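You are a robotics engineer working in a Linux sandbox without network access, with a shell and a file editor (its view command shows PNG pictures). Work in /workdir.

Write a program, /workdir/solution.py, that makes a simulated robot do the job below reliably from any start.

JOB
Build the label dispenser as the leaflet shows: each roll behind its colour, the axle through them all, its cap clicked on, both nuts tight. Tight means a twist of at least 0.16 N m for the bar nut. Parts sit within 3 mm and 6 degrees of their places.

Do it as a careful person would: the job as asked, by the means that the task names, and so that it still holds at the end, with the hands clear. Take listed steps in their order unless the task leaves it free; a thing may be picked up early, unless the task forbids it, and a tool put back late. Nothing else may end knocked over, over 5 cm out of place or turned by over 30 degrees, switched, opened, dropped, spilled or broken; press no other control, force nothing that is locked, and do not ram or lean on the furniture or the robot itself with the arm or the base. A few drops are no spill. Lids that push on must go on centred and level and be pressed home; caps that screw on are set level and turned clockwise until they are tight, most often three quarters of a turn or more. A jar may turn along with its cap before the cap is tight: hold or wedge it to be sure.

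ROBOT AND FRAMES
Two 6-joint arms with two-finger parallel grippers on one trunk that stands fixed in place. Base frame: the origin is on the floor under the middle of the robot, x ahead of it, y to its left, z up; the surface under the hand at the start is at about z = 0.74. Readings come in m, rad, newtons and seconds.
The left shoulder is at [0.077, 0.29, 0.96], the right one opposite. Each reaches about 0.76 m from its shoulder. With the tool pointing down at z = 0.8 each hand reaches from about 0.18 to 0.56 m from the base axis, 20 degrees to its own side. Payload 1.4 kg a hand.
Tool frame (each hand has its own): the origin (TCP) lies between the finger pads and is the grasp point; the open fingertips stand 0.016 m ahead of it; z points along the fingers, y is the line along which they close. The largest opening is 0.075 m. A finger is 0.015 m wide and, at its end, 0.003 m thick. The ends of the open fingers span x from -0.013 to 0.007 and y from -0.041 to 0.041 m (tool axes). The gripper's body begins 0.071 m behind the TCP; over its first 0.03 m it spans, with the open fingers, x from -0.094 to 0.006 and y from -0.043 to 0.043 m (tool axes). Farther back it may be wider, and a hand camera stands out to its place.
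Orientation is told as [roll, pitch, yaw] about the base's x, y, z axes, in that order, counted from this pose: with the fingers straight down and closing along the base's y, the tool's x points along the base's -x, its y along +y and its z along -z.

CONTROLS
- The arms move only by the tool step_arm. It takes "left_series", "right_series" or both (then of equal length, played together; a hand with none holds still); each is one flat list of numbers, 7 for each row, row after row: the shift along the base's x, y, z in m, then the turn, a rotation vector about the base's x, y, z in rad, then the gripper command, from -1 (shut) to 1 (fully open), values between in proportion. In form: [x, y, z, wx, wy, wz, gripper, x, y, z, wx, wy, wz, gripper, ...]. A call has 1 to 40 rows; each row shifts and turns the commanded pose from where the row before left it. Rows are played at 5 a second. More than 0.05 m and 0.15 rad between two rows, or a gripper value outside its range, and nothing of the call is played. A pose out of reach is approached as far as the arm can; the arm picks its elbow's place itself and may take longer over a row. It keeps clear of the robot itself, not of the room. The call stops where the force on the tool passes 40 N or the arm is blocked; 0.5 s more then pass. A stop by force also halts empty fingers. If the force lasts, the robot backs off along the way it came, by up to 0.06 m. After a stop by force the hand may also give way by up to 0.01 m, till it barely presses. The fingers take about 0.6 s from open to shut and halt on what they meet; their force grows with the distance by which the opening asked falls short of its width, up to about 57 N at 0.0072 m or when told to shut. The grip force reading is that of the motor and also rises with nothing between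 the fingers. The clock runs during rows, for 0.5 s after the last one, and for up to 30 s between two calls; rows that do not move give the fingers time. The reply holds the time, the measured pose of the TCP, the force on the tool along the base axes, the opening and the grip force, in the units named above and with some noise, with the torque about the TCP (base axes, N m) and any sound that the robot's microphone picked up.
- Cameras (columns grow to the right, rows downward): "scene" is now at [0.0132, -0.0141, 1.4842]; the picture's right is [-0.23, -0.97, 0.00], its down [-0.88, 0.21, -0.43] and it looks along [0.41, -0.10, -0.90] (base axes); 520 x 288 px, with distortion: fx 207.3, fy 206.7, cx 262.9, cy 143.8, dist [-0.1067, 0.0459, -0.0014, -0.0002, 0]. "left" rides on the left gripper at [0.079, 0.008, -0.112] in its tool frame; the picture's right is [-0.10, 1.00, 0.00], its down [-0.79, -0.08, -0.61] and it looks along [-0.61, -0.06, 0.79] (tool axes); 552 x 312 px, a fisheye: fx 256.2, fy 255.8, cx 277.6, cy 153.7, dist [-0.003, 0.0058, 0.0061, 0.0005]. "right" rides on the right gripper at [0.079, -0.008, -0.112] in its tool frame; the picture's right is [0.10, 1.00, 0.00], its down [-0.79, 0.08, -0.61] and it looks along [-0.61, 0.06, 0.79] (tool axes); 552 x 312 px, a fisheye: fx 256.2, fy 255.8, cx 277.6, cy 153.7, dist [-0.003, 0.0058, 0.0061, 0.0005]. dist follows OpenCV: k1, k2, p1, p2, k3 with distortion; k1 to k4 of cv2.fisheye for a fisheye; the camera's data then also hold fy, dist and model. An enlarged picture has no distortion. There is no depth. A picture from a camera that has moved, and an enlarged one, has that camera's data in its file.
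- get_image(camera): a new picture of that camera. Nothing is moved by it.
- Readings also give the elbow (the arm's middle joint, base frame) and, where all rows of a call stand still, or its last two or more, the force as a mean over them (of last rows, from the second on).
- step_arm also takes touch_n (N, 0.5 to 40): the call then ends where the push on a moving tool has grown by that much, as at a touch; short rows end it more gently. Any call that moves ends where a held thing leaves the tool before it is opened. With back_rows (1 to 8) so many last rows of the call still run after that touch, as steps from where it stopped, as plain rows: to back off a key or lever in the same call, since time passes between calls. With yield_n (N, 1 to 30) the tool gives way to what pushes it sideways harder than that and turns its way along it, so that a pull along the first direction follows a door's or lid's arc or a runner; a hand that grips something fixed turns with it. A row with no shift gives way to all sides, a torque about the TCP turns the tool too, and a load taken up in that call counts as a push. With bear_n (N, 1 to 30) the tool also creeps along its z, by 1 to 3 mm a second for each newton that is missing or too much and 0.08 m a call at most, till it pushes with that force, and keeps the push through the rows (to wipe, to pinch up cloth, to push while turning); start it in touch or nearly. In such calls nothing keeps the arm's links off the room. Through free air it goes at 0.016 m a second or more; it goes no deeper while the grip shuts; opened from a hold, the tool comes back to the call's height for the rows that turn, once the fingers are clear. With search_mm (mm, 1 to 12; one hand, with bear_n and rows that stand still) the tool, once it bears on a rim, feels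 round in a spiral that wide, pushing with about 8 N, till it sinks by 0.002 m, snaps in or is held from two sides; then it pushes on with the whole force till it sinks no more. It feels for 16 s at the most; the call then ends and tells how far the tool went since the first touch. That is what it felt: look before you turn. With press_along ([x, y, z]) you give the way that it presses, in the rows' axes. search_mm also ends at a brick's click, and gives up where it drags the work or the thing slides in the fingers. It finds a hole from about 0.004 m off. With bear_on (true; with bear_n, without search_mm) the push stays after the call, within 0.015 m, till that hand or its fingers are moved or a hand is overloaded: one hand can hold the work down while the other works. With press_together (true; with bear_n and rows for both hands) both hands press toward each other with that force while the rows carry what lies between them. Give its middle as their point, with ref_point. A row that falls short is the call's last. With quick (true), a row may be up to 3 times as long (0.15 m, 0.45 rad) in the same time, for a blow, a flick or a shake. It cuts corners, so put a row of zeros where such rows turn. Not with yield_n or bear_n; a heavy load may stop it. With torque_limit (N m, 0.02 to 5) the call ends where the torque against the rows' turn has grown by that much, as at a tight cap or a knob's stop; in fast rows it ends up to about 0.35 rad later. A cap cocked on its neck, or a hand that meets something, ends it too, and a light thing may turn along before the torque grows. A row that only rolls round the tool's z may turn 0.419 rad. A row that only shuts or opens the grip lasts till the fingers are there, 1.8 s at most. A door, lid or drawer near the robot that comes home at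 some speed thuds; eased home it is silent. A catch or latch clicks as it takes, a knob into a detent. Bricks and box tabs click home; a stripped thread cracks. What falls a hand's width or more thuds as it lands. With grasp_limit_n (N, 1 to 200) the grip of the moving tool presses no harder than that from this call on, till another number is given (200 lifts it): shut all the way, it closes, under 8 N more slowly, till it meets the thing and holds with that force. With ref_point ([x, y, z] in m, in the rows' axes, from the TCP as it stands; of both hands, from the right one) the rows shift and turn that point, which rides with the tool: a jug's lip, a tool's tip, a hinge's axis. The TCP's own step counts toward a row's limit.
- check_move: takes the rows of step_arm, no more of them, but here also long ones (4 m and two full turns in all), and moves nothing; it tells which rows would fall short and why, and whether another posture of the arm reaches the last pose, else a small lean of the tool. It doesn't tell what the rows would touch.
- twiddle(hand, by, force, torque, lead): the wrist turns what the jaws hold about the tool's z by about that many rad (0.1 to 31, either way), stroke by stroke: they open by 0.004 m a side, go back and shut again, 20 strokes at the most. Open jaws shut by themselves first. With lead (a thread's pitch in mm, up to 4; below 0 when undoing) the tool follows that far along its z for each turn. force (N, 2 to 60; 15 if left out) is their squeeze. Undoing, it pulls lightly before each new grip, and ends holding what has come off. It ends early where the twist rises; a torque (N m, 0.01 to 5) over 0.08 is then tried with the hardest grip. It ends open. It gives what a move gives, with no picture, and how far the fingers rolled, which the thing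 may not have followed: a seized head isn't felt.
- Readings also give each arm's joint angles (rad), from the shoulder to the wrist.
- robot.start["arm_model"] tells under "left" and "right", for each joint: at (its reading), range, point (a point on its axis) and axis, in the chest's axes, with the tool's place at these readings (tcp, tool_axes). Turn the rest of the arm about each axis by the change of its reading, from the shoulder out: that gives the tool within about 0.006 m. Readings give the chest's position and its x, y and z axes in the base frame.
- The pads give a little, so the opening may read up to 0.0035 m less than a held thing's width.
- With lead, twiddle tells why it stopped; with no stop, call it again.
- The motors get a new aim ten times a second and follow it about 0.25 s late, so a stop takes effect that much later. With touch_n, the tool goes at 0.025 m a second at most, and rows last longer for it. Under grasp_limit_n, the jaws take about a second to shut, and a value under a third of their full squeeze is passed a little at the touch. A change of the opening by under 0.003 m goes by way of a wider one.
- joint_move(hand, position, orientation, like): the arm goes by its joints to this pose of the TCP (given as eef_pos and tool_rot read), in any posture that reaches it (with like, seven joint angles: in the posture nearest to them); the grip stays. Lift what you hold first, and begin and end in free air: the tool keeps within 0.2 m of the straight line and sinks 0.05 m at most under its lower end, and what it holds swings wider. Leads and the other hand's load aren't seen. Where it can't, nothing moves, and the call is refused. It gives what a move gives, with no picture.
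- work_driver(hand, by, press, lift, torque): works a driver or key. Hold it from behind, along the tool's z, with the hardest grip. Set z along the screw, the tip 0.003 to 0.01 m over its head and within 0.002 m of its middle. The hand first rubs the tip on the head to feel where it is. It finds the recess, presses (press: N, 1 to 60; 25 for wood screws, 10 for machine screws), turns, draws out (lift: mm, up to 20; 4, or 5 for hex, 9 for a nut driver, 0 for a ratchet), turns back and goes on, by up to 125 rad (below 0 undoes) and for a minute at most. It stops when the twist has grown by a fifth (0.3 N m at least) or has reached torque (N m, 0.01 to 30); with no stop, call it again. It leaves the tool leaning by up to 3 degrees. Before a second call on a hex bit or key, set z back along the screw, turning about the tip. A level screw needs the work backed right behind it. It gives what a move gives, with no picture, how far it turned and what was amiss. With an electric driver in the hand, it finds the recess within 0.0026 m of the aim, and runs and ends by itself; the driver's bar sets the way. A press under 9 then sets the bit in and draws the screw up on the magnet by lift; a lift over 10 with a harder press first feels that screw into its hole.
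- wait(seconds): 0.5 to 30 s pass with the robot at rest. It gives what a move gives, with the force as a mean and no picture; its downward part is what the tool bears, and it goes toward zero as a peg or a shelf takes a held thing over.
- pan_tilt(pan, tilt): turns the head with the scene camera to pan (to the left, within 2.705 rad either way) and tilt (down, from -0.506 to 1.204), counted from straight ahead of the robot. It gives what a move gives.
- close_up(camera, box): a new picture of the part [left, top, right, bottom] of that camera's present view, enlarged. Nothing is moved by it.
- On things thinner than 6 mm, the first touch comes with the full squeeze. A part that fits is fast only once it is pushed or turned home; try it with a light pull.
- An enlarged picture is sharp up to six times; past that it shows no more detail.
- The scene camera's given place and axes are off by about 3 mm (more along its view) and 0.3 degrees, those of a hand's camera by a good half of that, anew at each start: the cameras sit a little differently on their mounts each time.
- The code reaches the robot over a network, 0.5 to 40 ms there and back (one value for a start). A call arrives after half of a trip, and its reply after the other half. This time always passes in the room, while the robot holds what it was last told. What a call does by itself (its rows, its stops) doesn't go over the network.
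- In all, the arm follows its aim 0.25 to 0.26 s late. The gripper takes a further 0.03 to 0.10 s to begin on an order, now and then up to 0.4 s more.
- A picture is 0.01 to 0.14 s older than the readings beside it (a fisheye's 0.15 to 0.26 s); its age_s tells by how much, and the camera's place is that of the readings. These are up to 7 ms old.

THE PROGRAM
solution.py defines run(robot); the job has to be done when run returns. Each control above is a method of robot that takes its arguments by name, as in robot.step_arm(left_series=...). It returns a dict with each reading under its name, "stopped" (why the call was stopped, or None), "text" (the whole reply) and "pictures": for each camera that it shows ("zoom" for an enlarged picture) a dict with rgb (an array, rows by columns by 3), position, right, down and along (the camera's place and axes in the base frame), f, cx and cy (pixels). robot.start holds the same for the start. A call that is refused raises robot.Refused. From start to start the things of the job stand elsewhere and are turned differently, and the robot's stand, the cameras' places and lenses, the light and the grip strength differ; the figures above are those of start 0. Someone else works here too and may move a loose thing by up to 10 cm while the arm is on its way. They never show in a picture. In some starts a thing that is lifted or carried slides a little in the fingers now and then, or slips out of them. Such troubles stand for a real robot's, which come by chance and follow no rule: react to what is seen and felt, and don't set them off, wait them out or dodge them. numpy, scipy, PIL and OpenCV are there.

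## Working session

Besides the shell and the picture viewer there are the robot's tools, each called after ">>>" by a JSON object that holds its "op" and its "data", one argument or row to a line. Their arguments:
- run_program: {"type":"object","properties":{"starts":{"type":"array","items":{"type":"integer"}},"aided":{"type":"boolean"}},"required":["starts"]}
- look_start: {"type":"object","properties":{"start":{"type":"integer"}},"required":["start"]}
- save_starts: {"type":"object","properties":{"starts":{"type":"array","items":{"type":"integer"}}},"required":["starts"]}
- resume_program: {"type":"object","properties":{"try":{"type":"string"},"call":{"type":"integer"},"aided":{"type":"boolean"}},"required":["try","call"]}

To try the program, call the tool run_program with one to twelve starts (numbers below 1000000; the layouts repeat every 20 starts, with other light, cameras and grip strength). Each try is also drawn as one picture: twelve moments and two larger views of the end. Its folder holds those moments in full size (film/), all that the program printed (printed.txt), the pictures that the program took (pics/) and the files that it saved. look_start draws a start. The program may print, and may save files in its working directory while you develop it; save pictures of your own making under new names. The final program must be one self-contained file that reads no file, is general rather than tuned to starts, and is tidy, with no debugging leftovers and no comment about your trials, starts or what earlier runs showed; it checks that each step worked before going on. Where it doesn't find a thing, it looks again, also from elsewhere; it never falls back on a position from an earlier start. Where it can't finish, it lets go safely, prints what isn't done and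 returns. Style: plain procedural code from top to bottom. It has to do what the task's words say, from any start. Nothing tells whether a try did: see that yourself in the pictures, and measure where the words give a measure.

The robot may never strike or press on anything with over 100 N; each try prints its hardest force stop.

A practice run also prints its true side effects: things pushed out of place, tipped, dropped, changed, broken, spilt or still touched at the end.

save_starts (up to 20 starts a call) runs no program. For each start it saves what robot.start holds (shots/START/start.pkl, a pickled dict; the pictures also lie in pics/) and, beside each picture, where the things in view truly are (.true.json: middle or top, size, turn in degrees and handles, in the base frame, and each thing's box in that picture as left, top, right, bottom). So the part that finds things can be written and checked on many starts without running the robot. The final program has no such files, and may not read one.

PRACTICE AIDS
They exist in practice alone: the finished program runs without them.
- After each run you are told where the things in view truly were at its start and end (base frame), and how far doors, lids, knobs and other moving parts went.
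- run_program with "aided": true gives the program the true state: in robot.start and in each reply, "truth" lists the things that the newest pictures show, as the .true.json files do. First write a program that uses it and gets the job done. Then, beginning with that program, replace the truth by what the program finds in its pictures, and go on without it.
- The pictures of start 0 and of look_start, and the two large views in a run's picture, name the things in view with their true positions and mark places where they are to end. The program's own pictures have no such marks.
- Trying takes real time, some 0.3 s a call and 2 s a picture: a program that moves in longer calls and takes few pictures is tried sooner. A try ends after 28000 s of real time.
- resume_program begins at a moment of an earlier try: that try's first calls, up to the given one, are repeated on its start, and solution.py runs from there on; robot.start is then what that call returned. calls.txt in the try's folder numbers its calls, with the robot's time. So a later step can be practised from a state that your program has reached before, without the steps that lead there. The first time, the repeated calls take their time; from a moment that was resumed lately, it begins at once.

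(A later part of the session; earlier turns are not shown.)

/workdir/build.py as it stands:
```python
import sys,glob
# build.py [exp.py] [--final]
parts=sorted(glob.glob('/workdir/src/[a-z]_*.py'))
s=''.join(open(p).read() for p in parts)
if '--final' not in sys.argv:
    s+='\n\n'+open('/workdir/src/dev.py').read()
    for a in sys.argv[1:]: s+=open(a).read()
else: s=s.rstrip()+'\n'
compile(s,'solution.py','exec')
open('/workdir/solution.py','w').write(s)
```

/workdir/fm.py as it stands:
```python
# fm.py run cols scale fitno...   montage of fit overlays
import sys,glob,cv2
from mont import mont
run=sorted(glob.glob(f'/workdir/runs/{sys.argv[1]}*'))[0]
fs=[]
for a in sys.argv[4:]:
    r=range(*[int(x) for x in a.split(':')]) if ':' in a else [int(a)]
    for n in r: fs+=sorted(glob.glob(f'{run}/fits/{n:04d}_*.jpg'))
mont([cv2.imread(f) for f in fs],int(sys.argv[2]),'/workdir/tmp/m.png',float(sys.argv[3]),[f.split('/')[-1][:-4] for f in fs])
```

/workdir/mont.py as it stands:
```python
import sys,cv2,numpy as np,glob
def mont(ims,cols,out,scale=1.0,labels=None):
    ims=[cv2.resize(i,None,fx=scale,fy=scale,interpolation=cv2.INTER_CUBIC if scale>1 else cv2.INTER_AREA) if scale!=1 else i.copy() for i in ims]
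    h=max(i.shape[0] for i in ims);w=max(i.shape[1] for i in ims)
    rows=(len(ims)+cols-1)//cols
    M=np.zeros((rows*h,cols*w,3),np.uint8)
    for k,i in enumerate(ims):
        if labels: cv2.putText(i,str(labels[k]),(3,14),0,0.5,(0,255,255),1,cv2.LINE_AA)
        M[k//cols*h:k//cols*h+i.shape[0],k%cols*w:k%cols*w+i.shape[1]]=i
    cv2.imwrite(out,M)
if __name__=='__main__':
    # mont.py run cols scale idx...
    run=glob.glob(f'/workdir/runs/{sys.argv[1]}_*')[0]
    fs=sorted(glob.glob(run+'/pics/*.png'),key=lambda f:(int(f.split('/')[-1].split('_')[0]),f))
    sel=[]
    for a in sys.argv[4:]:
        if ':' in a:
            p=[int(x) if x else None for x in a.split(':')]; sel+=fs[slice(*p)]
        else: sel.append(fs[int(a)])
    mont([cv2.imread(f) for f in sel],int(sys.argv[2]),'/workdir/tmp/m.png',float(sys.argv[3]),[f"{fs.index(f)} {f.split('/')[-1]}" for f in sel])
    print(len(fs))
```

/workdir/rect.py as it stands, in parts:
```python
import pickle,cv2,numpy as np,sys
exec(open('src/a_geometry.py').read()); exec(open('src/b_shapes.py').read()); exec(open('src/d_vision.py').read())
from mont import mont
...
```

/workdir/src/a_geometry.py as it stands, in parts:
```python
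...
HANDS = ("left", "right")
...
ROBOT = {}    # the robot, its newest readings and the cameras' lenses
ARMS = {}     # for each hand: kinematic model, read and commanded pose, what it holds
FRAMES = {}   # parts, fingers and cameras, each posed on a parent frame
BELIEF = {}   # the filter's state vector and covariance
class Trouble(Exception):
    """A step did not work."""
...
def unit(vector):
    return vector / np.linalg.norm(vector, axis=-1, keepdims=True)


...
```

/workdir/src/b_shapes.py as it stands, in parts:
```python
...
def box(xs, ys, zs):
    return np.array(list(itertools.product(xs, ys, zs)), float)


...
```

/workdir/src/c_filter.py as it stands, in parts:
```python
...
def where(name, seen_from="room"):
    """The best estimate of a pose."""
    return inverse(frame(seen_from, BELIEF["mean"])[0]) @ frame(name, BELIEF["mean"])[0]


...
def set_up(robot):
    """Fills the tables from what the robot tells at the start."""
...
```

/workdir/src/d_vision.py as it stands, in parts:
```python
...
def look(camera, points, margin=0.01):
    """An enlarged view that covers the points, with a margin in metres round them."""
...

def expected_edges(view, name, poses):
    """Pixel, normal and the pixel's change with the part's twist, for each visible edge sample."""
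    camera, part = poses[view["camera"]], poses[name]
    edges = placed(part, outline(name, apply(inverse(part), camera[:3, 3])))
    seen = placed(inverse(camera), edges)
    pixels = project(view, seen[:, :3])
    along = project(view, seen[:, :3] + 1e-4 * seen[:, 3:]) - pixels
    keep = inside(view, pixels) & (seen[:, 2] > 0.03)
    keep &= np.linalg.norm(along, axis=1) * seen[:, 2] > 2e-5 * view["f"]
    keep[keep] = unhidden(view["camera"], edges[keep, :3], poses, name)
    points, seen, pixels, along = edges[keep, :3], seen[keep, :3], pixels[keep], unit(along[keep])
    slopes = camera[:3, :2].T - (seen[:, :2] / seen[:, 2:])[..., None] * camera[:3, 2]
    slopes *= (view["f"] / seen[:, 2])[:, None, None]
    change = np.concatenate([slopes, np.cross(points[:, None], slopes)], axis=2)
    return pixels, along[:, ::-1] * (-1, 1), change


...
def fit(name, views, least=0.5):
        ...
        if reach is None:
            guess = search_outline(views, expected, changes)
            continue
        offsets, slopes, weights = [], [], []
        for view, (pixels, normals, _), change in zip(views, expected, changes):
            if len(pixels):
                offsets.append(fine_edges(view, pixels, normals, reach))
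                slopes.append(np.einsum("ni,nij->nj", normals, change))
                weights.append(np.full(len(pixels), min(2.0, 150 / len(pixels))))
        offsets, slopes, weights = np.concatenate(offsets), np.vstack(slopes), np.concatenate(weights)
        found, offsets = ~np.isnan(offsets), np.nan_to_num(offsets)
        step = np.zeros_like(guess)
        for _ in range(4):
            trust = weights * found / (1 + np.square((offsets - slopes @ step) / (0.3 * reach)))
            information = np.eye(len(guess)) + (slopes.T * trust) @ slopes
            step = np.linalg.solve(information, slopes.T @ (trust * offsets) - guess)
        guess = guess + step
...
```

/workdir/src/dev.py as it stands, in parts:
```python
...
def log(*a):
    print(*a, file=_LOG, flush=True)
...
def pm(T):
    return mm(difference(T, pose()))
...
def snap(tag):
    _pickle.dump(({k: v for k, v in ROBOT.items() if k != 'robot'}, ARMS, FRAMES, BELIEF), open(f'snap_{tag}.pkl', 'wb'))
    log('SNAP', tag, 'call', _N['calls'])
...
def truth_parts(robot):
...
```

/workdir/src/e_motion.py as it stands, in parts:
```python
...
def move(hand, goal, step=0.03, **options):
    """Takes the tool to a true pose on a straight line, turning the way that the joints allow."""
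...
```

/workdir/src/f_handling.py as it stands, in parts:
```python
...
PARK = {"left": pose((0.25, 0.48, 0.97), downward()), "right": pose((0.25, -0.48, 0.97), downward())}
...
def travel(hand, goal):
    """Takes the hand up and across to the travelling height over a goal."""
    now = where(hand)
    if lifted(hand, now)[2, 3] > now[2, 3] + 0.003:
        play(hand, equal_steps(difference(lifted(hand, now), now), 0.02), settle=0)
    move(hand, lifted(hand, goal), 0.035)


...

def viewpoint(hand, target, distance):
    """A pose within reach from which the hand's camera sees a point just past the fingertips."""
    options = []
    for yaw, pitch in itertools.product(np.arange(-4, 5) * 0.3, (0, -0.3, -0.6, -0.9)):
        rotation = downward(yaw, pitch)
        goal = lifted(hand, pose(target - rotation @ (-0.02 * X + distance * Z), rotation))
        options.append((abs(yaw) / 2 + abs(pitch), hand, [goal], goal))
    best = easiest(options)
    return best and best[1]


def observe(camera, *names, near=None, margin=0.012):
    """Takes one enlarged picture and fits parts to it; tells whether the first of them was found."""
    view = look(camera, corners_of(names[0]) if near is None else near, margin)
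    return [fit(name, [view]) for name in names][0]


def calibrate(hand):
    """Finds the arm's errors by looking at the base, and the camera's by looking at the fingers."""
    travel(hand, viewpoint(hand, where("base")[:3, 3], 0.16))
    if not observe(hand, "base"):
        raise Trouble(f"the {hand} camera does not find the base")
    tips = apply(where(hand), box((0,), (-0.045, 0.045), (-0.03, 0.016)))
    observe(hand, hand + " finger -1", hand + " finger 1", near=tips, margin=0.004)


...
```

```bash
cd /workdir && cut -c1-220 runs/009_start3/log.txt
```

```text
#1 t=2.5 step_arm left n=10 d=[-57.12 234.58   0.65   0.72  -0.62   0.17]  p [0.2496, 0.4817, 0.9731] F [-2.8, -1.7, -1.7] M [0.03, 0.0, 0.01] gap 0.0749 
#2 t=3.9 step_arm right n=4 d=[-38.3  -64.6    3.95  -0.04  -0.73   0.29]  p [0.2506, -0.4826, 0.9725] F [-1.8, 2.5, -1.7] M [-0.07, -0.02, -0.04] gap 0.0749 
   fit1 base ['s'] ok {'share': 0.98, 'count': 552.0, 'surprise': 0.59} moved [-1.67  1.26  0.08  0.08 -0.04  0.11] 0.07s
   fit2 bar ['s'] ok {'share': 0.97, 'count': 258.0, 'surprise': 0.97} moved [ 0.41 -0.02 -0.45  0.01 -0.5  -0.03] 0.05s
#5 t=8.0 step_arm left n=16 d=[ -25.68 -483.89  -77.29   -1.27  -34.29    0.15]  p [0.2241, -0.0011, 0.8949] F [0.6, 0.8, -0.5] M [-0.01, 0.07, -0.02] gap 0.0749 
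   fit3 base ['l'] ok {'share': 0.98, 'count': 541.0, 'surprise': 2.38} moved [ 7.71 11.82 -4.03  1.34  0.7   1.18] 0.09s
   fit4 left finger -1 ['l'] ok {'share': 0.92, 'count': 87.0, 'surprise': 1.53} moved [ 1.07 -1.45  0.41  0.08  0.05 -0.18] 0.03s
   fit5 left finger 1 ['l'] ok {'share': 0.86, 'count': 91.0, 'surprise': 1.07} moved [-0.88  0.28  0.35 -0.05 -0.08  0.07] 0.03s
#8 t=12.2 step_arm left n=16 d=[ 19.38 485.06  75.6   -0.19  35.34   0.75]  p [0.2437, 0.4817, 0.9704] F [-3.4, -1.9, -2.1] M [-0.01, -0.04, 0.07] gap 0.0749 
#9 t=16.1 step_arm right n=16 d=[-23.17 484.44 -77.22   1.27 -34.3   -0.15]  p [0.227, 0.0014, 0.8954] F [0.0, -3.1, 0.3] M [0.0, 0.04, 0.04] gap 0.0749 
   fit6 base ['r'] ok {'share': 0.98, 'count': 541.0, 'surprise': 1.72} moved [-7.34  2.82 -2.    2.84  1.23 -3.38] 0.14s
   fit7 right finger -1 ['r'] ok {'share': 0.86, 'count': 91.0, 'surprise': 0.81} moved [-0.33  0.35 -0.21  0.06  0.08 -0.09] 0.03s
   fit8 right finger 1 ['r'] ok {'share': 0.87, 'count': 87.0, 'surprise': 3.11} moved [-0.2  -0.   -0.46 -0.32 -0.16  0.08] 0.02s
#12 t=20.1 step_arm right n=15 d=[  23.78 -479.72   78.62    0.96   33.59   -3.96]  p [0.252, -0.4745, 0.9749] F [-2.7, 1.6, -2.2] M [0.01, -0.05, -0.03] gap 0.0749 
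left [ -0.     2.48  13.42 111.23 111.23 -28.4 ] 0.08807635307312012
#13 t=24.1 step_arm left n=17 d=[ 231.07 -470.67 -106.08  -19.65  -22.45  -88.73]  p [0.4788, 0.0111, 0.863] F [-8.0, 4.3, -0.9] M [-0.02, -0.04, 0.06] gap 0.0349 
   fit9 bar ['l'] ok {'share': 0.98, 'count': 160.0, 'surprise': 5.19} moved [-8.3  -5.42 -5.88  0.31  3.54  0.27] 0.06s
#15 t=25.8 step_arm left n=5 d=[ -3.91  -4.74 -60.04   0.57   3.4    0.37]  p [0.4735, 0.0074, 0.8039] F [-4.7, 3.3, 0.9] M [0.02, -0.09, 0.01] gap 0.0349 
   fit10 bar ['l'] ok {'share': 0.84, 'count': 184.0, 'surprise': 1.48} moved [-1.01 -0.03  0.73 -0.03  0.37 -0.14] 0.04s
      steer [-3.89 -0.8   1.4  -0.12  0.93  0.06]
#17 t=26.9 step_arm left n=2 d=[-3.89 -0.8   1.4  -0.12  0.93  0.06]  p [0.4691, 0.0062, 0.8052] F [-4.2, 2.8, 1.0] M [0.06, -0.09, 0.02] gap 0.0349 
   fit11 bar ['l'] ok {'share': 0.75, 'count': 182.0, 'surprise': 2.45} moved [-0.43 -0.28  1.42 -0.18 -0.06  0.01] 0.04s
      steer [ 0.15  0.36  1.36 -0.23 -0.15 -0.25]
#19 t=28.4 step_arm left n=4 d=[  0.15   0.36 -28.64  -0.23  -0.15  -0.25]  p [0.4689, 0.0068, 0.7779] F [-1.1, 0.6, 2.2] M [0.07, 0.01, 0.01] gap 0.0349 
   fit12 bar ['l'] ok {'share': 0.98, 'count': 200.0, 'surprise': 2.05} moved [-0.99  0.14  0.04  0.36 -0.14 -0.04] 0.04s
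      steer [ 0.24  0.21 -1.99  0.33 -0.28 -0.36]
#21 t=29.7 step_arm left n=2 d=[0. 0. 0. 0. 0. 0.]  p [0.4689, 0.0063, 0.778] F [4.3, -1.5, 3.2] M [0.15, -0.02, 0.0] gap 0.0151 
#22 t=31.2 step_arm left n=5 d=[ 0.    0.   87.59  0.    0.    0.  ]  p [0.4686, 0.0078, 0.8585] F [-2.0, 1.2, -3.6] M [0.02, -0.03, 0.02] gap 0.0151 
#23 t=33.2 step_arm left n=7 d=[-186.71   -0.27    0.7     0.46   -1.72    0.12]  p [0.2795, 0.0075, 0.8623] F [3.4, -3.0, -2.3] M [0.01, 0.03, -0.01] gap 0.0151 
   fit13 base ['l', 's'] ok {'share': 0.95, 'count': 489.0, 'surprise': 1.22} moved [ 1.16 -0.11  1.18  0.08 -0.17  0.16] 0.11s
   fit14 bar ['l', 's'] ok {'share': 0.92, 'count': 286.0, 'surprise': 4.15} moved [-1.45 -2.84 -0.51  0.34  0.23 -0.  ] 0.09s
#26 t=34.9 step_arm left n=4 d=[  1.17   3.02 -44.72  -0.23  -0.55   0.18]  p [0.2812, 0.0103, 0.8196] F [-0.5, -0.3, 0.3] M [0.05, 0.1, 0.0] gap 0.0151 
   fit15 base ['l', 's'] ok {'share': 0.95, 'count': 454.0, 'surprise': 2.22} moved [ 0.61 -0.53 -1.1   0.06  0.03  0.02] 0.19s
   fit16 bar ['l', 's'] ok {'share': 0.89, 'count': 318.0, 'surprise': 1.9} moved [-0.05 -0.   -0.2  -0.   -0.08 -0.02] 0.07s
      steer [ 0.88 -1.47 -2.29 -0.2  -0.36  0.06]
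#29 t=36.2 step_arm left n=2 d=[ 0.88 -1.47 -2.29 -0.2  -0.36  0.06]  p [0.282, 0.009, 0.8169] F [-0.2, 1.0, 0.3] M [0.02, 0.07, -0.02] gap 0.0151 
   fit17 base ['l', 's'] ok {'share': 0.95, 'count': 443.0, 'surprise': 1.89} moved [-1.1  -0.89 -0.26  0.04  0.06 -0.24] 0.07s
   fit18 bar ['l', 's'] ok {'share': 0.92, 'count': 315.0, 'surprise': 1.54} moved [-0.01  0.01 -0.08 -0.04 -0.    0.01] 0.05s
      steer [-1.02 -1.04  0.09  0.02  0.21 -0.07]
#32 t=37.5 step_arm left n=2 d=[-1.02 -1.04  0.09  0.02  0.21 -0.07]  p [0.2811, 0.0081, 0.8169] F [-0.3, 1.6, 0.1] M [0.05, 0.06, -0.01] gap 0.0151 
   fit19 base ['l', 's'] ok {'share': 0.96, 'count': 443.0, 'surprise': 1.15} moved [-0.36 -0.53  0.05 -0.01  0.01 -0.1 ] 0.09s
   fit20 bar ['l', 's'] ok {'share': 0.91, 'count': 317.0, 'surprise': 1.33} moved [-0.    0.02 -0.06 -0.02 -0.02  0.01] 0.07s
      steer [-0.46 -0.41  0.3   0.05  0.25 -0.01]
#35 t=38.8 step_arm left n=2 d=[-0.46 -0.41  0.3   0.05  0.25 -0.01]  p [0.2817, 0.0072, 0.8172] F [-2.0, 2.3, -0.9] M [0.01, -0.04, -0.03] gap 0.0151 
   fit21 base ['l', 's'] ok {'share': 0.93, 'count': 447.0, 'surprise': 0.7} moved [-0.07 -0.22  0.11 -0.03  0.01 -0.04] 0.08s
   fit22 bar ['l', 's'] ok {'share': 0.92, 'count': 317.0, 'surprise': 1.18} moved [-0.01  0.02 -0.06 -0.03 -0.    0.  ] 0.07s
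      steer [-1.    0.25  0.1   0.13  0.23  0.03]
#38 t=40.1 step_arm left n=2 d=[-1.    0.25  0.1   0.13  0.23  0.03]  p [0.2815, 0.0071, 0.8173] F [-0.2, 0.7, -1.5] M [0.0, -0.01, 0.0] gap 0.0151 
   fit23 base ['l', 's'] ok {'share': 0.94, 'count': 453.0, 'surprise': 0.64} moved [ 0.04 -0.1   0.08 -0.02  0.01 -0.01] 0.09s
   fit24 bar ['l', 's'] ok {'share': 0.94, 'count': 317.0, 'surprise': 1.07} moved [-0.    0.02 -0.04 -0.02 -0.    0.  ] 0.09s
      steer [-0.86  0.39  0.1   0.15  0.22  0.07]
#41 t=41.4 step_arm left n=2 d=[-0.86  0.39  0.1   0.15  0.22  0.07]  p [0.2806, 0.0072, 0.818] F [-1.1, 1.3, -0.6] M [-0.01, -0.03, -0.02] gap 0.0151 
   fit25 base ['l', 's'] ok {'share': 0.96, 'count': 449.0, 'surprise': 0.96} moved [ 0.1  -0.16 -0.15  0.01 -0.01 -0.05] 0.07s
   fit26 bar ['l', 's'] ok {'share': 0.91, 'count': 320.0, 'surprise': 0.97} moved [-0.01  0.02 -0.03 -0.02 -0.01  0.  ] 0.05s
      steer [-0.01  0.35 -0.31 -0.07 -0.19 -0.27]
#44 t=42.8 step_arm left n=3 d=[ 0.  0. -6.  0.  0.  0.]  p [0.2797, 0.0084, 0.8122] F [0.0, 1.1, -1.1] M [0.05, 0.04, -0.04] gap 0.0151 
   fit27 base ['l', 's'] ok {'share': 0.94, 'count': 444.0, 'surprise': 1.47} moved [ 0.4   0.09 -0.53  0.03  0.01  0.03] 0.13s
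   fit28 bar ['l', 's'] ok {'share': 0.9, 'count': 320.0, 'surprise': 0.9} moved [-0.   -0.   -0.03 -0.01 -0.02  0.  ] 0.06s
bar in base [-1.07  0.83 19.86  0.37  0.49  0.25]
#47 t=44.3 step_arm left n=3 d=[ 0.  0. -6.  0.  0.  0.]  p [0.2793, 0.008, 0.807] F [-0.7, 1.8, 3.1] M [0.37, 0.05, -0.05] gap 0.0151 
   fit29 base ['l', 's'] ok {'share': 0.93, 'count': 456.0, 'surprise': 1.52} moved [-0.85 -0.57 -0.53  0.02  0.1  -0.16] 0.09s
   fit30 bar ['l', 's'] ok {'share': 0.54, 'count': 318.0, 'surprise': 4.02} moved [-0.    0.02 -0.    0.01  0.01 -0.  ] 0.07s
bar in base [-1.28  0.71 15.43  0.29  0.06  0.21]
#50 t=45.9 step_arm left n=3 d=[ 0.  0. -6.  0.  0.  0.]  p [0.2801, 0.0078, 0.8021] F [-0.3, 0.9, 4.7] M [0.28, -0.02, -0.02] gap 0.0151 
   fit31 base ['l', 's'] ok {'share': 0.9, 'count': 483.0, 'surprise': 1.57} moved [-0.16  0.48  0.01  0.12  0.   -0.05] 0.06s
   fit32 bar ['l', 's'] FAIL {'share': 0.33, 'count': 318.0, 'surprise': 2.56} moved [ 0. -0.  0. -0.  0. -0.] 0.04s
bar in base [-0.51 -0.13 10.01  0.17  0.07  0.31]
#53 t=47.2 step_arm left n=3 d=[ 0.  0. -6.  0.  0.  0.]  p [0.2803, 0.0068, 0.7958] F [0.6, 1.9, 5.5] M [-0.22, 0.01, -0.06] gap 0.0151 
   fit33 base ['l', 's'] ok {'share': 0.92, 'count': 488.0, 'surprise': 2.25} moved [-0.37 -0.94 -0.59 -0.    0.02 -0.21] 0.12s
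   fit34 bar ['l', 's'] ok {'share': 0.55, 'count': 291.0, 'surprise': 1.75} moved [ 0.   -0.03  0.    0.01 -0.    0.  ] 0.07s
bar in base [-0.13 -0.46  4.02  0.2   0.06  0.3 ]
#56 t=48.8 step_arm left n=3 d=[ 0.  0. -6.  0.  0.  0.]  p [0.2804, 0.0069, 0.7908] F [-2.6, 2.8, 9.7] M [0.11, 0.0, -0.03] gap 0.0151 
   fit35 base ['l', 's'] ok {'share': 0.91, 'count': 482.0, 'surprise': 1.6} moved [ 0.06  0.24 -0.74  0.1   0.03 -0.04] 0.06s
   fit36 bar ['l', 's'] ok {'share': 0.72, 'count': 303.0, 'surprise': 1.9} moved [ 0.   -0.05  0.02  0.02  0.02 -0.  ] 0.04s
bar in base [ 0.06 -0.74 -0.23  0.05  0.26  0.36]
#59 t=50.1 step_arm left n=2 d=[0. 0. 0. 0. 0. 0.]  p [0.2805, 0.0071, 0.7888] F [-0.5, 0.5, 2.6] M [0.06, 0.02, 0.04] gap 0.0353 
#60 t=51.5 step_arm left n=4 d=[ 0.    0.   70.03  0.    0.    0.  ]  p [0.2821, 0.0063, 0.8566] F [1.0, -0.9, -1.8] M [-0.03, -0.03, -0.04] gap 0.0353 
#61 t=55.0 step_arm left n=15 d=[-36.35 470.14 112.33  19.37  19.42  89.12]  p [0.2461, 0.4744, 0.9698] F [-3.3, -3.1, -2.4] M [0.0, -0.09, -0.03] gap 0.0353 
   fit37 bar ['s'] ok {'share': 0.94, 'count': 239.0, 'surprise': 3.43} moved [-0.37 -0.28 -0.28 -0.06  3.9  -0.01] 0.05s
   fit38 base ['s'] ok {'share': 0.98, 'count': 275.0, 'surprise': 0.29} moved [ 0.01 -0.01 -0.    0.   -0.    0.  ] 0.05s
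bar in base [-0.31 -1.01 -0.51 -0.    4.14  0.35]
SNAP bar call 62
```

View /workdir/runs/009_start3/film.png

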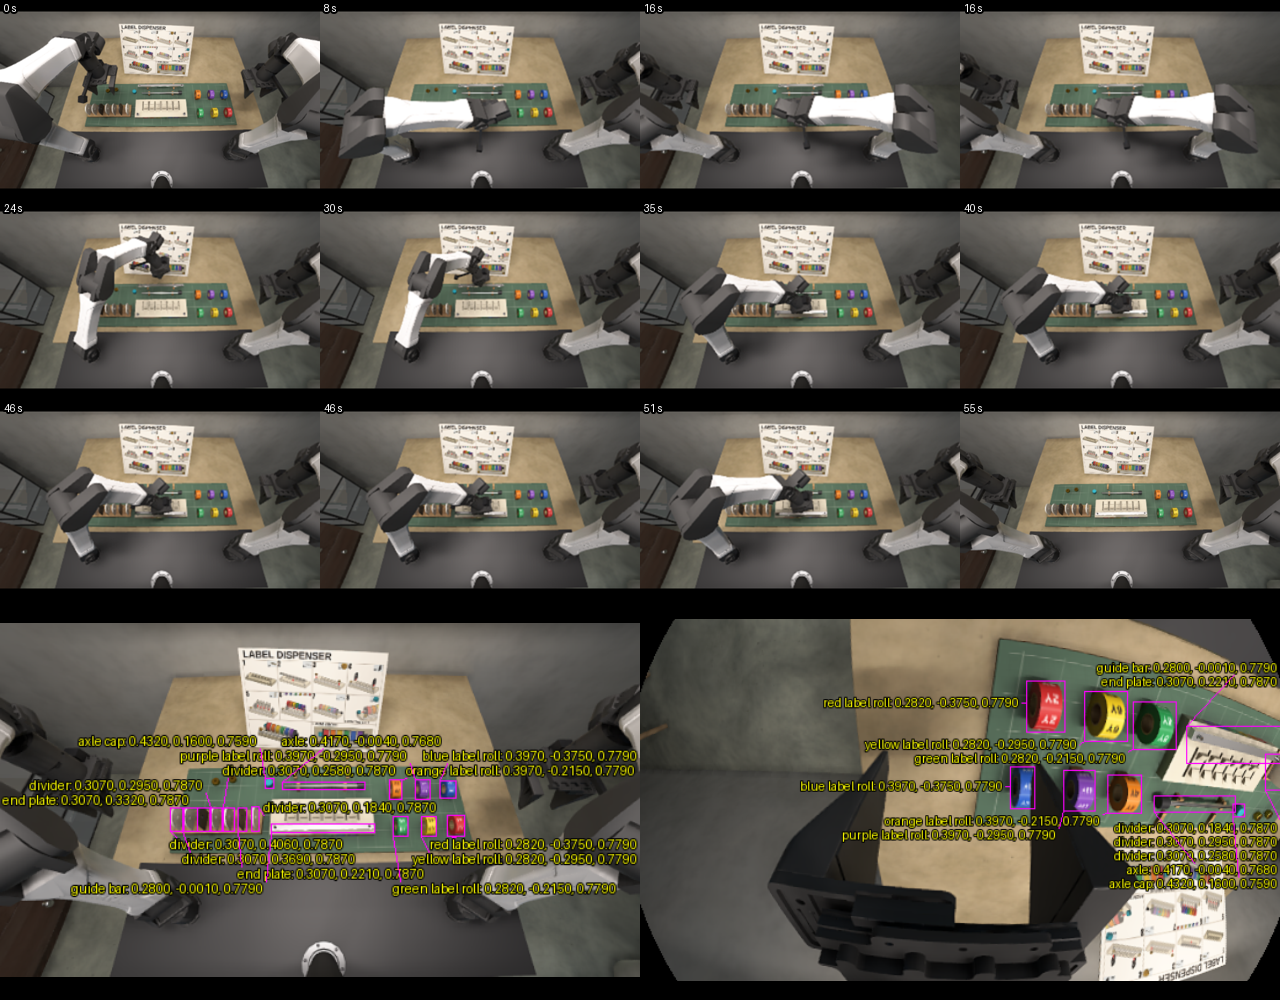

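```bash
cd /workdir && python3 fm.py 009 3 1 9 10 26 37 12
```

```text
(no output)
```

View /workdir/tmp/m.png

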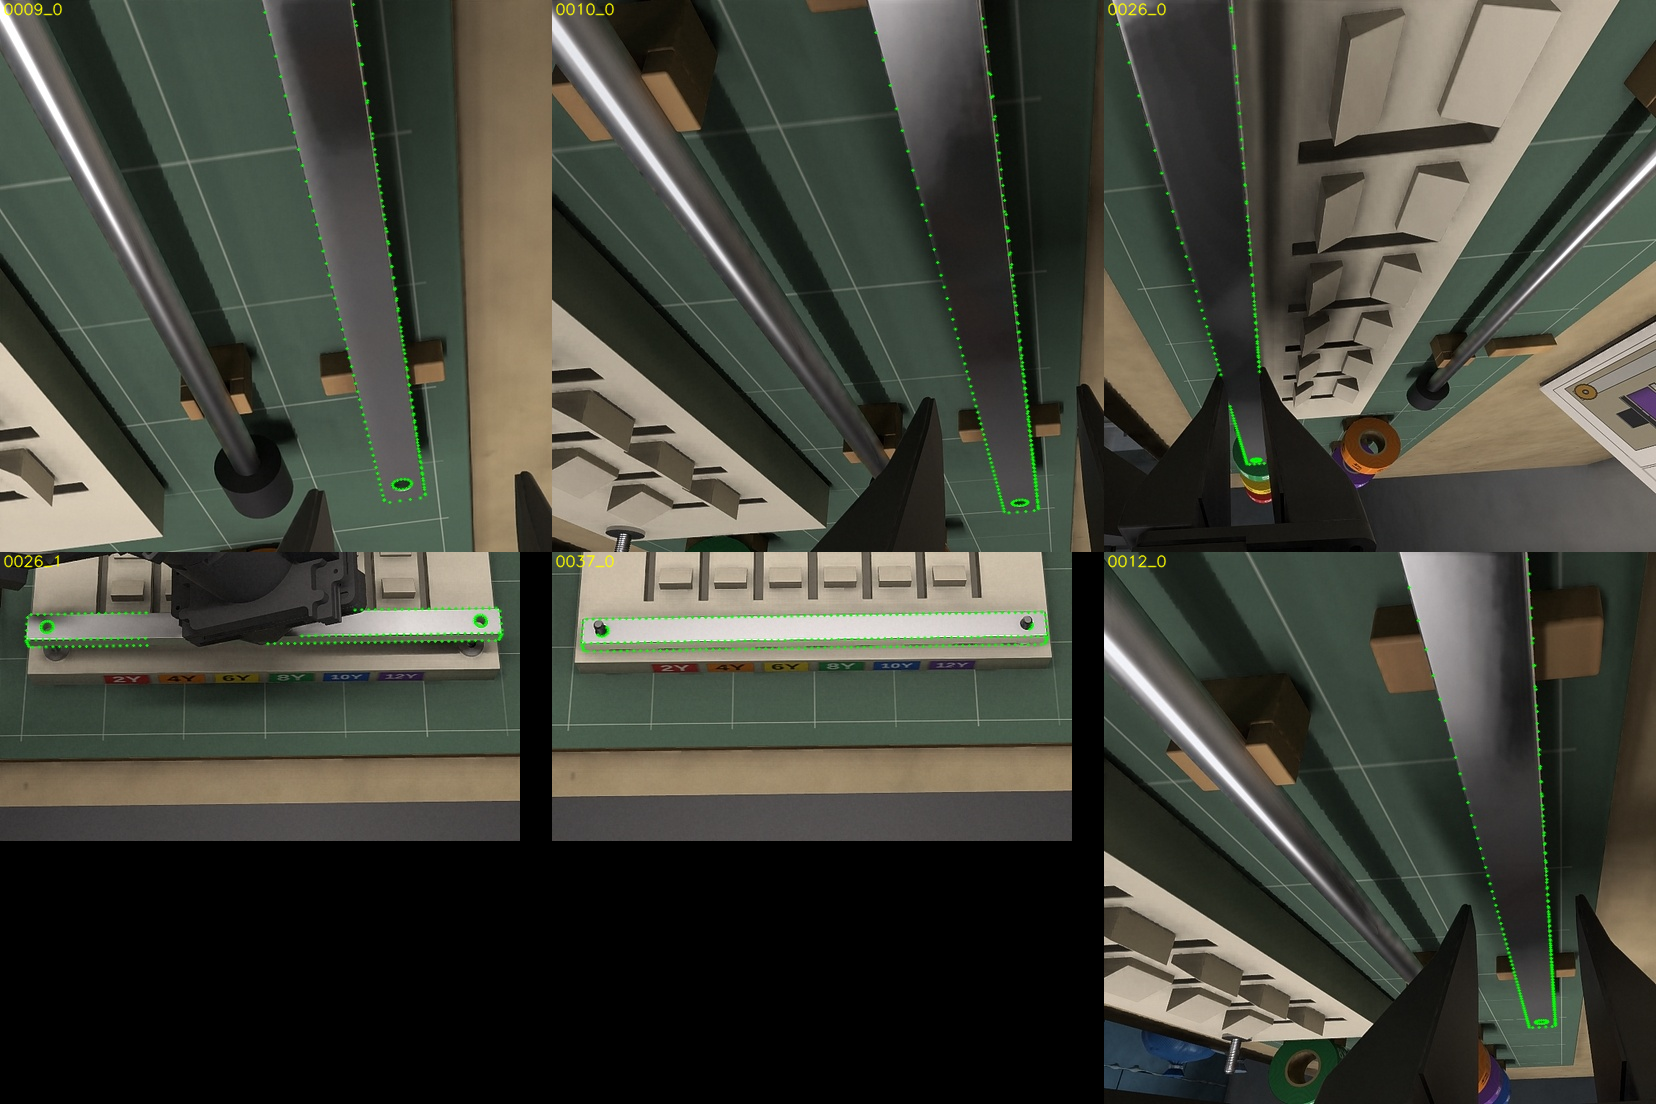

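```bash
cd /workdir && python3 - <<'E'
p='src/d_vision.py'; s=open(p).read()
old=s[s.index("    points, seen, pixels, along = edges[keep"):s.index("    slopes = camera[:3, :2].T")]
new='''    normals = unit(along[:, ::-1] * (-1, 1) + 1e-12)
    keep[keep] = ~inner_twins(edges[keep], pixels[keep], normals[keep])
    points, seen, pixels, normals = edges[keep, :3], seen[keep, :3], pixels[keep], normals[keep]
'''
s=s.replace(old,new).replace("return pixels, along[:, ::-1] * (-1, 1), change","return pixels, normals, change")
s=s.replace('''def expected_edges(''','''def inner_twins(edges, pixels, normals):
    """Which samples lie just inside another edge, too near it to be told apart in the picture."""
    outward = normals * np.sign(((pixels - pixels.sum(0) / max(len(pixels), 1)) * normals).sum(1))[:, None]
    ahead = outward @ pixels.T - (outward * pixels).sum(1)[:, None]
    first, second = np.nonzero((ahead > 0) & (ahead < 3) & (np.abs(edges[:, 3:] @ edges[:, 3:].T) > 0.995))
    apart = edges[second, :3] - edges[first, :3]
    along = np.abs((apart * edges[first, 3:]).sum(1))
    twins = (along < 0.0025) & (np.linalg.norm(apart, axis=1) > along + 0.0015)
    return np.isin(np.arange(len(edges)), first[twins])


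def expected_edges(''')
s=s.replace("min(2.0, 150 / len(pixels))","min(1.0, 60 / len(pixels))")
open(p,'w').write(s)
p='src/f_handling.py'; s=open(p).read()
s=s.replace('''def viewpoint(hand, target, distance):''','''def viewpoint(hand, target, distance, best_yaw=0.0):''').replace("abs(yaw) / 2 + abs(pitch)","abs(yaw - best_yaw) + abs(pitch)")
a=s.index("    travel(hand, viewpoint(hand, where"); b=s.index("    tips = ")
s=s[:a]+'''    for yaw, distance in ((0, 0.16), (1.2, 0.1), (-1.2, 0.1)):
        travel(hand, viewpoint(hand, where("base")[:3, 3], distance, yaw))
        if not observe(hand, "base"):
            raise Trouble(f"the {hand} camera does not find the base")
'''+s[b:]
open(p,'w').write(s)
E
cat > exp3.py <<'E'


def run(robot):
    set_up(robot); truth_parts(robot)
    for h in HANDS: move(h,PARK[h])
    r=ROBOT['robot']; keep={'tiles':[]}
    keep['full']=r.get_image(camera='scene')['pictures']['scene']
    for x,y in itertools.product((0.3,0.5),(-0.45,-0.15,0.15,0.45)):
        v=look('scene',box((x-0.11,x+0.11),(y-0.17,y+0.17),(0.75,0.8)),0)
        keep['tiles'].append({k:v[k] for k in('rgb','f','centre','camera')})
    keep['truth']=robot.start['truth']
    _pickle.dump(keep,open('keep.pkl','wb'))
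    snap('parked')
    observe('scene','base')
    for h in HANDS:
        calibrate(h); travel(h,PARK[h])
        log(h,BELIEF['mean'][ARMS[h]['offset']]*1e3,BELIEF['mean'][ARMS[h]['sag']]*1e3,BELIEF['mean'][FRAMES[h+' camera']['states']]*1e3)
    log(pm(where('base')))
    snap('cal')
E
python3 build.py exp3.py
```

```text
(no output)
```

>>> {"op": "run_program", "data": {
  "starts": [3,6,8,15,1,13],
  "aided": true
}}

```text
start 3: the program ran to its end; ended at 34 s after 28 calls; force stops 0; side effects: none; picture: runs/010_start3/film.png
truly, at the start (base frame, m): end plate middle [0.307, 0.332, 0.787], turned -90.0 degrees; divider middle [0.307, 0.406, 0.787], turned -90.0 degrees; divider middle [0.307, 0.184, 0.787], turned -90.0 degrees; divider middle [0.307, 0.295, 0.787], turned -90.0 degrees; divider middle [0.307, 0.369, 0.787], turned -90.0 degrees; divider middle [0.307, 0.258, 0.787], turned -90.0 degrees; end plate middle [0.307, 0.221, 0.787], turned -90.0 degrees; red label roll middle [0.282, -0.375, 0.779], turned -51.0 degrees; orange label roll middle [0.397, -0.215, 0.779], turned -51.0 degrees; yellow label roll middle [0.282, -0.295, 0.779], turned -51.0 degrees; green label roll middle [0.282, -0.215, 0.779], turned -51.0 degrees; blue label roll middle [0.397, -0.375, 0.779], turned -51.0 degrees; purple label roll middle [0.397, -0.295, 0.779], turned -51.0 degrees; axle middle [0.417, -0.004, 0.768], turned -19.0 degrees; guide bar middle [0.469, 0.0, 0.765], turned -90.0 degrees; axle cap middle [0.432, 0.16, 0.759], turned 33.0 degrees
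truly, at the end (base frame, m): end plate middle [0.307, 0.332, 0.787], turned -90.0 degrees; divider middle [0.307, 0.406, 0.787], turned -90.0 degrees; divider middle [0.307, 0.184, 0.787], turned -90.0 degrees; divider middle [0.307, 0.295, 0.787], turned -90.0 degrees; divider middle [0.307, 0.369, 0.787], turned -90.0 degrees; divider middle [0.307, 0.258, 0.787], turned -90.0 degrees; end plate middle [0.307, 0.221, 0.787], turned -90.0 degrees; red label roll middle [0.282, -0.375, 0.779], turned -51.0 degrees; orange label roll middle [0.397, -0.215, 0.779], turned -51.0 degrees; yellow label roll middle [0.282, -0.295, 0.779], turned -51.0 degrees; green label roll middle [0.282, -0.215, 0.779], turned -51.0 degrees; blue label roll middle [0.397, -0.375, 0.779], turned -51.0 degrees; purple label roll middle [0.397, -0.295, 0.779], turned -51.0 degrees; axle middle [0.417, -0.004, 0.768], turned -19.0 degrees; guide bar middle [0.469, 0.0, 0.765], turned -90.0 degrees; axle cap middle [0.432, 0.16, 0.759], turned 33.0 degrees

start 6: the program ran to its end; ended at 33 s after 28 calls; force stops 0; side effects: none; picture: runs/010_start6/film.png
truly, at the start (base frame, m): end plate middle [0.407, 0.232, 0.787], turned -90.0 degrees; divider middle [0.407, 0.306, 0.787], turned -90.0 degrees; divider middle [0.407, 0.084, 0.787], turned -90.0 degrees; divider middle [0.407, 0.195, 0.787], turned -90.0 degrees; divider middle [0.407, 0.269, 0.787], turned -90.0 degrees; divider middle [0.407, 0.158, 0.787], turned -90.0 degrees; end plate middle [0.407, 0.121, 0.787], turned -90.0 degrees; red label roll middle [0.382, -0.475, 0.779], turned -51.0 degrees; orange label roll middle [0.497, -0.315, 0.779], turned -51.0 degrees; yellow label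 roll middle [0.382, -0.395, 0.779], turned -51.0 degrees; green label roll middle [0.382, -0.315, 0.779], turned -51.0 degrees; blue label roll middle [0.497, -0.475, 0.779], turned -51.0 degrees; purple label roll middle [0.497, -0.395, 0.779], turned -51.0 degrees; axle middle [0.517, -0.104, 0.768], turned -19.0 degrees; guide bar middle [0.569, -0.1, 0.765], turned -90.0 degrees; axle cap middle [0.532, 0.099, 0.759], turned 139.0 degrees
truly, at the end (base frame, m): end plate middle [0.407, 0.232, 0.787], turned -90.0 degrees; divider middle [0.407, 0.306, 0.787], turned -90.0 degrees; divider middle [0.407, 0.084, 0.787], turned -90.0 degrees; divider middle [0.407, 0.195, 0.787], turned -90.0 degrees; divider middle [0.407, 0.269, 0.787], turned -90.0 degrees; divider middle [0.407, 0.158, 0.787], turned -90.0 degrees; end plate middle [0.407, 0.121, 0.787], turned -90.0 degrees; red label roll middle [0.382, -0.475, 0.779], turned -51.0 degrees; orange label roll middle [0.497, -0.315, 0.779], turned -51.0 degrees; yellow label roll middle [0.382, -0.395, 0.779], turned -51.0 degrees; green label roll middle [0.382, -0.315, 0.779], turned -51.0 degrees; blue label roll middle [0.497, -0.475, 0.779], turned -51.0 degrees; purple label roll middle [0.497, -0.395, 0.779], turned -51.0 degrees; axle middle [0.517, -0.104, 0.768], turned -19.0 degrees; guide bar middle [0.569, -0.1, 0.765], turned -90.0 degrees; axle cap middle [0.532, 0.099, 0.759], turned 139.0 degrees

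start 8: the program ran to its end; ended at 33 s after 28 calls; force stops 0; side effects: none; picture: runs/010_start8/film.png
truly, at the start (base frame, m): end plate middle [0.357, 0.182, 0.787], turned -90.0 degrees; divider middle [0.357, 0.256, 0.787], turned -90.0 degrees; divider middle [0.357, 0.034, 0.787], turned -90.0 degrees; divider middle [0.357, 0.145, 0.787], turned -90.0 degrees; divider middle [0.357, 0.219, 0.787], turned -90.0 degrees; divider middle [0.357, 0.108, 0.787], turned -90.0 degrees; end plate middle [0.357, 0.071, 0.787], turned -90.0 degrees; red label roll middle [0.332, -0.525, 0.779], turned -51.0 degrees; orange label roll middle [0.447, -0.365, 0.779], turned -51.0 degrees; yellow label roll middle [0.332, -0.445, 0.779], turned -51.0 degrees; green label roll middle [0.332, -0.365, 0.779], turned -51.0 degrees; blue label roll middle [0.447, -0.525, 0.779], turned -51.0 degrees; purple label roll middle [0.447, -0.445, 0.779], turned -51.0 degrees; axle middle [0.467, -0.154, 0.768], turned -19.0 degrees; guide bar middle [0.519, -0.15, 0.765], turned -90.0 degrees; axle cap middle [0.482, 0.07, 0.759], turned -90.0 degrees
truly, at the end (base frame, m): end plate middle [0.357, 0.182, 0.787], turned -90.0 degrees; divider middle [0.357, 0.256, 0.787], turned -90.0 degrees; divider middle [0.357, 0.034, 0.787], turned -90.0 degrees; divider middle [0.357, 0.145, 0.787], turned -90.0 degrees; divider middle [0.357, 0.219, 0.787], turned -90.0 degrees; divider middle [0.357, 0.108, 0.787], turned -90.0 degrees; end plate middle [0.357, 0.071, 0.787], turned -90.0 degrees; red label roll middle [0.332, -0.525, 0.779], turned -51.0 degrees; orange label roll middle [0.447, -0.365, 0.779], turned -51.0 degrees; yellow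 label roll middle [0.332, -0.445, 0.779], turned -51.0 degrees; green label roll middle [0.332, -0.365, 0.779], turned -51.0 degrees; blue label roll middle [0.447, -0.525, 0.779], turned -51.0 degrees; purple label roll middle [0.447, -0.445, 0.779], turned -51.0 degrees; axle middle [0.467, -0.154, 0.768], turned -19.0 degrees; guide bar middle [0.519, -0.15, 0.765], turned -90.0 degrees; axle cap middle [0.482, 0.07, 0.759], turned -90.0 degrees

start 15: the program ran to its end; ended at 32 s after 28 calls; force stops 0; side effects: none; picture: runs/010_start15/film.png
truly, at the start (base frame, m): end plate middle [0.407, 0.382, 0.787], turned -90.0 degrees; divider middle [0.407, 0.456, 0.787], turned -90.0 degrees; divider middle [0.407, 0.234, 0.787], turned -90.0 degrees; divider middle [0.407, 0.345, 0.787], turned -90.0 degrees; divider middle [0.407, 0.419, 0.787], turned -90.0 degrees; divider middle [0.407, 0.308, 0.787], turned -90.0 degrees; end plate middle [0.407, 0.271, 0.787], turned -90.0 degrees; red label roll middle [0.382, -0.325, 0.779], turned -51.0 degrees; orange label roll middle [0.497, -0.165, 0.779], turned -51.0 degrees; yellow label roll middle [0.382, -0.245, 0.779], turned -51.0 degrees; green label roll middle [0.382, -0.165, 0.779], turned -51.0 degrees; blue label roll middle [0.497, -0.325, 0.779], turned -51.0 degrees; purple label roll middle [0.497, -0.245, 0.779], turned -51.0 degrees; axle middle [0.517, 0.046, 0.768], turned -19.0 degrees; guide bar middle [0.569, 0.05, 0.765], turned -90.0 degrees; axle cap middle [0.536, 0.257, 0.759], turned 81.0 degrees
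truly, at the end (base frame, m): end plate middle [0.407, 0.382, 0.787], turned -90.0 degrees; divider middle [0.407, 0.456, 0.787], turned -90.0 degrees; divider middle [0.407, 0.234, 0.787], turned -90.0 degrees; divider middle [0.407, 0.345, 0.787], turned -90.0 degrees; divider middle [0.407, 0.419, 0.787], turned -90.0 degrees; divider middle [0.407, 0.308, 0.787], turned -90.0 degrees; end plate middle [0.407, 0.271, 0.787], turned -90.0 degrees; red label roll middle [0.382, -0.325, 0.779], turned -51.0 degrees; orange label roll middle [0.497, -0.165, 0.779], turned -51.0 degrees; yellow label roll middle [0.382, -0.245, 0.779], turned -51.0 degrees; green label roll middle [0.382, -0.165, 0.779], turned -51.0 degrees; blue label roll middle [0.497, -0.325, 0.779], turned -51.0 degrees; purple label roll middle [0.497, -0.245, 0.779], turned -51.0 degrees; axle middle [0.517, 0.046, 0.768], turned -19.0 degrees; guide bar middle [0.569, 0.05, 0.765], turned -90.0 degrees; axle cap middle [0.536, 0.257, 0.759], turned 81.0 degrees

start 1: the program ran to its end; ended at 35 s after 28 calls; force stops 0; side effects: none; picture: runs/010_start1/film.png
truly, at the start (base frame, m): end plate middle [0.307, 0.232, 0.787], turned -90.0 degrees; divider middle [0.307, 0.306, 0.787], turned -90.0 degrees; divider middle [0.307, 0.084, 0.787], turned -90.0 degrees; divider middle [0.307, 0.195, 0.787], turned -90.0 degrees; divider middle [0.307, 0.269, 0.787], turned -90.0 degrees; divider middle [0.307, 0.158, 0.787], turned -90.0 degrees; end plate middle [0.307, 0.121, 0.787], turned -90.0 degrees; red label roll middle [0.282, -0.475, 0.779], turned -51.0 degrees; orange label roll middle [0.397, -0.315, 0.779], turned -51.0 degrees; yellow label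 roll middle [0.282, -0.395, 0.779], turned -51.0 degrees; green label roll middle [0.282, -0.315, 0.779], turned -51.0 degrees; blue label roll middle [0.397, -0.475, 0.779], turned -51.0 degrees; purple label roll middle [0.397, -0.395, 0.779], turned -51.0 degrees; axle middle [0.417, -0.104, 0.768], turned -19.0 degrees; guide bar middle [0.469, -0.1, 0.765], turned -90.0 degrees; axle cap middle [0.442, 0.157, 0.759], turned -110.0 degrees
truly, at the end (base frame, m): end plate middle [0.307, 0.232, 0.787], turned -90.0 degrees; divider middle [0.307, 0.306, 0.787], turned -90.0 degrees; divider middle [0.307, 0.084, 0.787], turned -90.0 degrees; divider middle [0.307, 0.195, 0.787], turned -90.0 degrees; divider middle [0.307, 0.269, 0.787], turned -90.0 degrees; divider middle [0.307, 0.158, 0.787], turned -90.0 degrees; end plate middle [0.307, 0.121, 0.787], turned -90.0 degrees; red label roll middle [0.282, -0.475, 0.779], turned -51.0 degrees; orange label roll middle [0.397, -0.315, 0.779], turned -51.0 degrees; yellow label roll middle [0.282, -0.395, 0.779], turned -51.0 degrees; green label roll middle [0.282, -0.315, 0.779], turned -51.0 degrees; blue label roll middle [0.397, -0.475, 0.779], turned -51.0 degrees; purple label roll middle [0.397, -0.395, 0.779], turned -51.0 degrees; axle middle [0.417, -0.104, 0.768], turned -19.0 degrees; guide bar middle [0.469, -0.1, 0.765], turned -90.0 degrees; axle cap middle [0.442, 0.157, 0.759], turned -110.0 degrees

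start 13: the program ran to its end; ended at 33 s after 28 calls; force stops 0; side effects: none; picture: runs/010_start13/film.png
truly, at the start (base frame, m): end plate middle [0.407, 0.332, 0.787], turned -90.0 degrees; divider middle [0.407, 0.406, 0.787], turned -90.0 degrees; divider middle [0.407, 0.184, 0.787], turned -90.0 degrees; divider middle [0.407, 0.295, 0.787], turned -90.0 degrees; divider middle [0.407, 0.369, 0.787], turned -90.0 degrees; divider middle [0.407, 0.258, 0.787], turned -90.0 degrees; end plate middle [0.407, 0.221, 0.787], turned -90.0 degrees; red label roll middle [0.382, -0.375, 0.779], turned -51.0 degrees; orange label roll middle [0.497, -0.215, 0.779], turned -51.0 degrees; yellow label roll middle [0.382, -0.295, 0.779], turned -51.0 degrees; green label roll middle [0.382, -0.215, 0.779], turned -51.0 degrees; blue label roll middle [0.497, -0.375, 0.779], turned -51.0 degrees; purple label roll middle [0.497, -0.295, 0.779], turned -51.0 degrees; axle middle [0.517, -0.004, 0.768], turned -19.0 degrees; guide bar middle [0.569, 0.0, 0.765], turned -90.0 degrees; axle cap middle [0.542, 0.173, 0.759], turned 93.0 degrees
truly, at the end (base frame, m): end plate middle [0.407, 0.332, 0.787], turned -90.0 degrees; divider middle [0.407, 0.406, 0.787], turned -90.0 degrees; divider middle [0.407, 0.184, 0.787], turned -90.0 degrees; divider middle [0.407, 0.295, 0.787], turned -90.0 degrees; divider middle [0.407, 0.369, 0.787], turned -90.0 degrees; divider middle [0.407, 0.258, 0.787], turned -90.0 degrees; end plate middle [0.407, 0.221, 0.787], turned -90.0 degrees; red label roll middle [0.382, -0.375, 0.779], turned -51.0 degrees; orange label roll middle [0.497, -0.215, 0.779], turned -51.0 degrees; yellow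 label roll middle [0.382, -0.295, 0.779], turned -51.0 degrees; green label roll middle [0.382, -0.215, 0.779], turned -51.0 degrees; blue label roll middle [0.497, -0.375, 0.779], turned -51.0 degrees; purple label roll middle [0.497, -0.295, 0.779], turned -51.0 degrees; axle middle [0.517, -0.004, 0.768], turned -19.0 degrees; guide bar middle [0.569, 0.0, 0.765], turned -90.0 degrees; axle cap middle [0.542, 0.173, 0.759], turned 93.0 degrees
```

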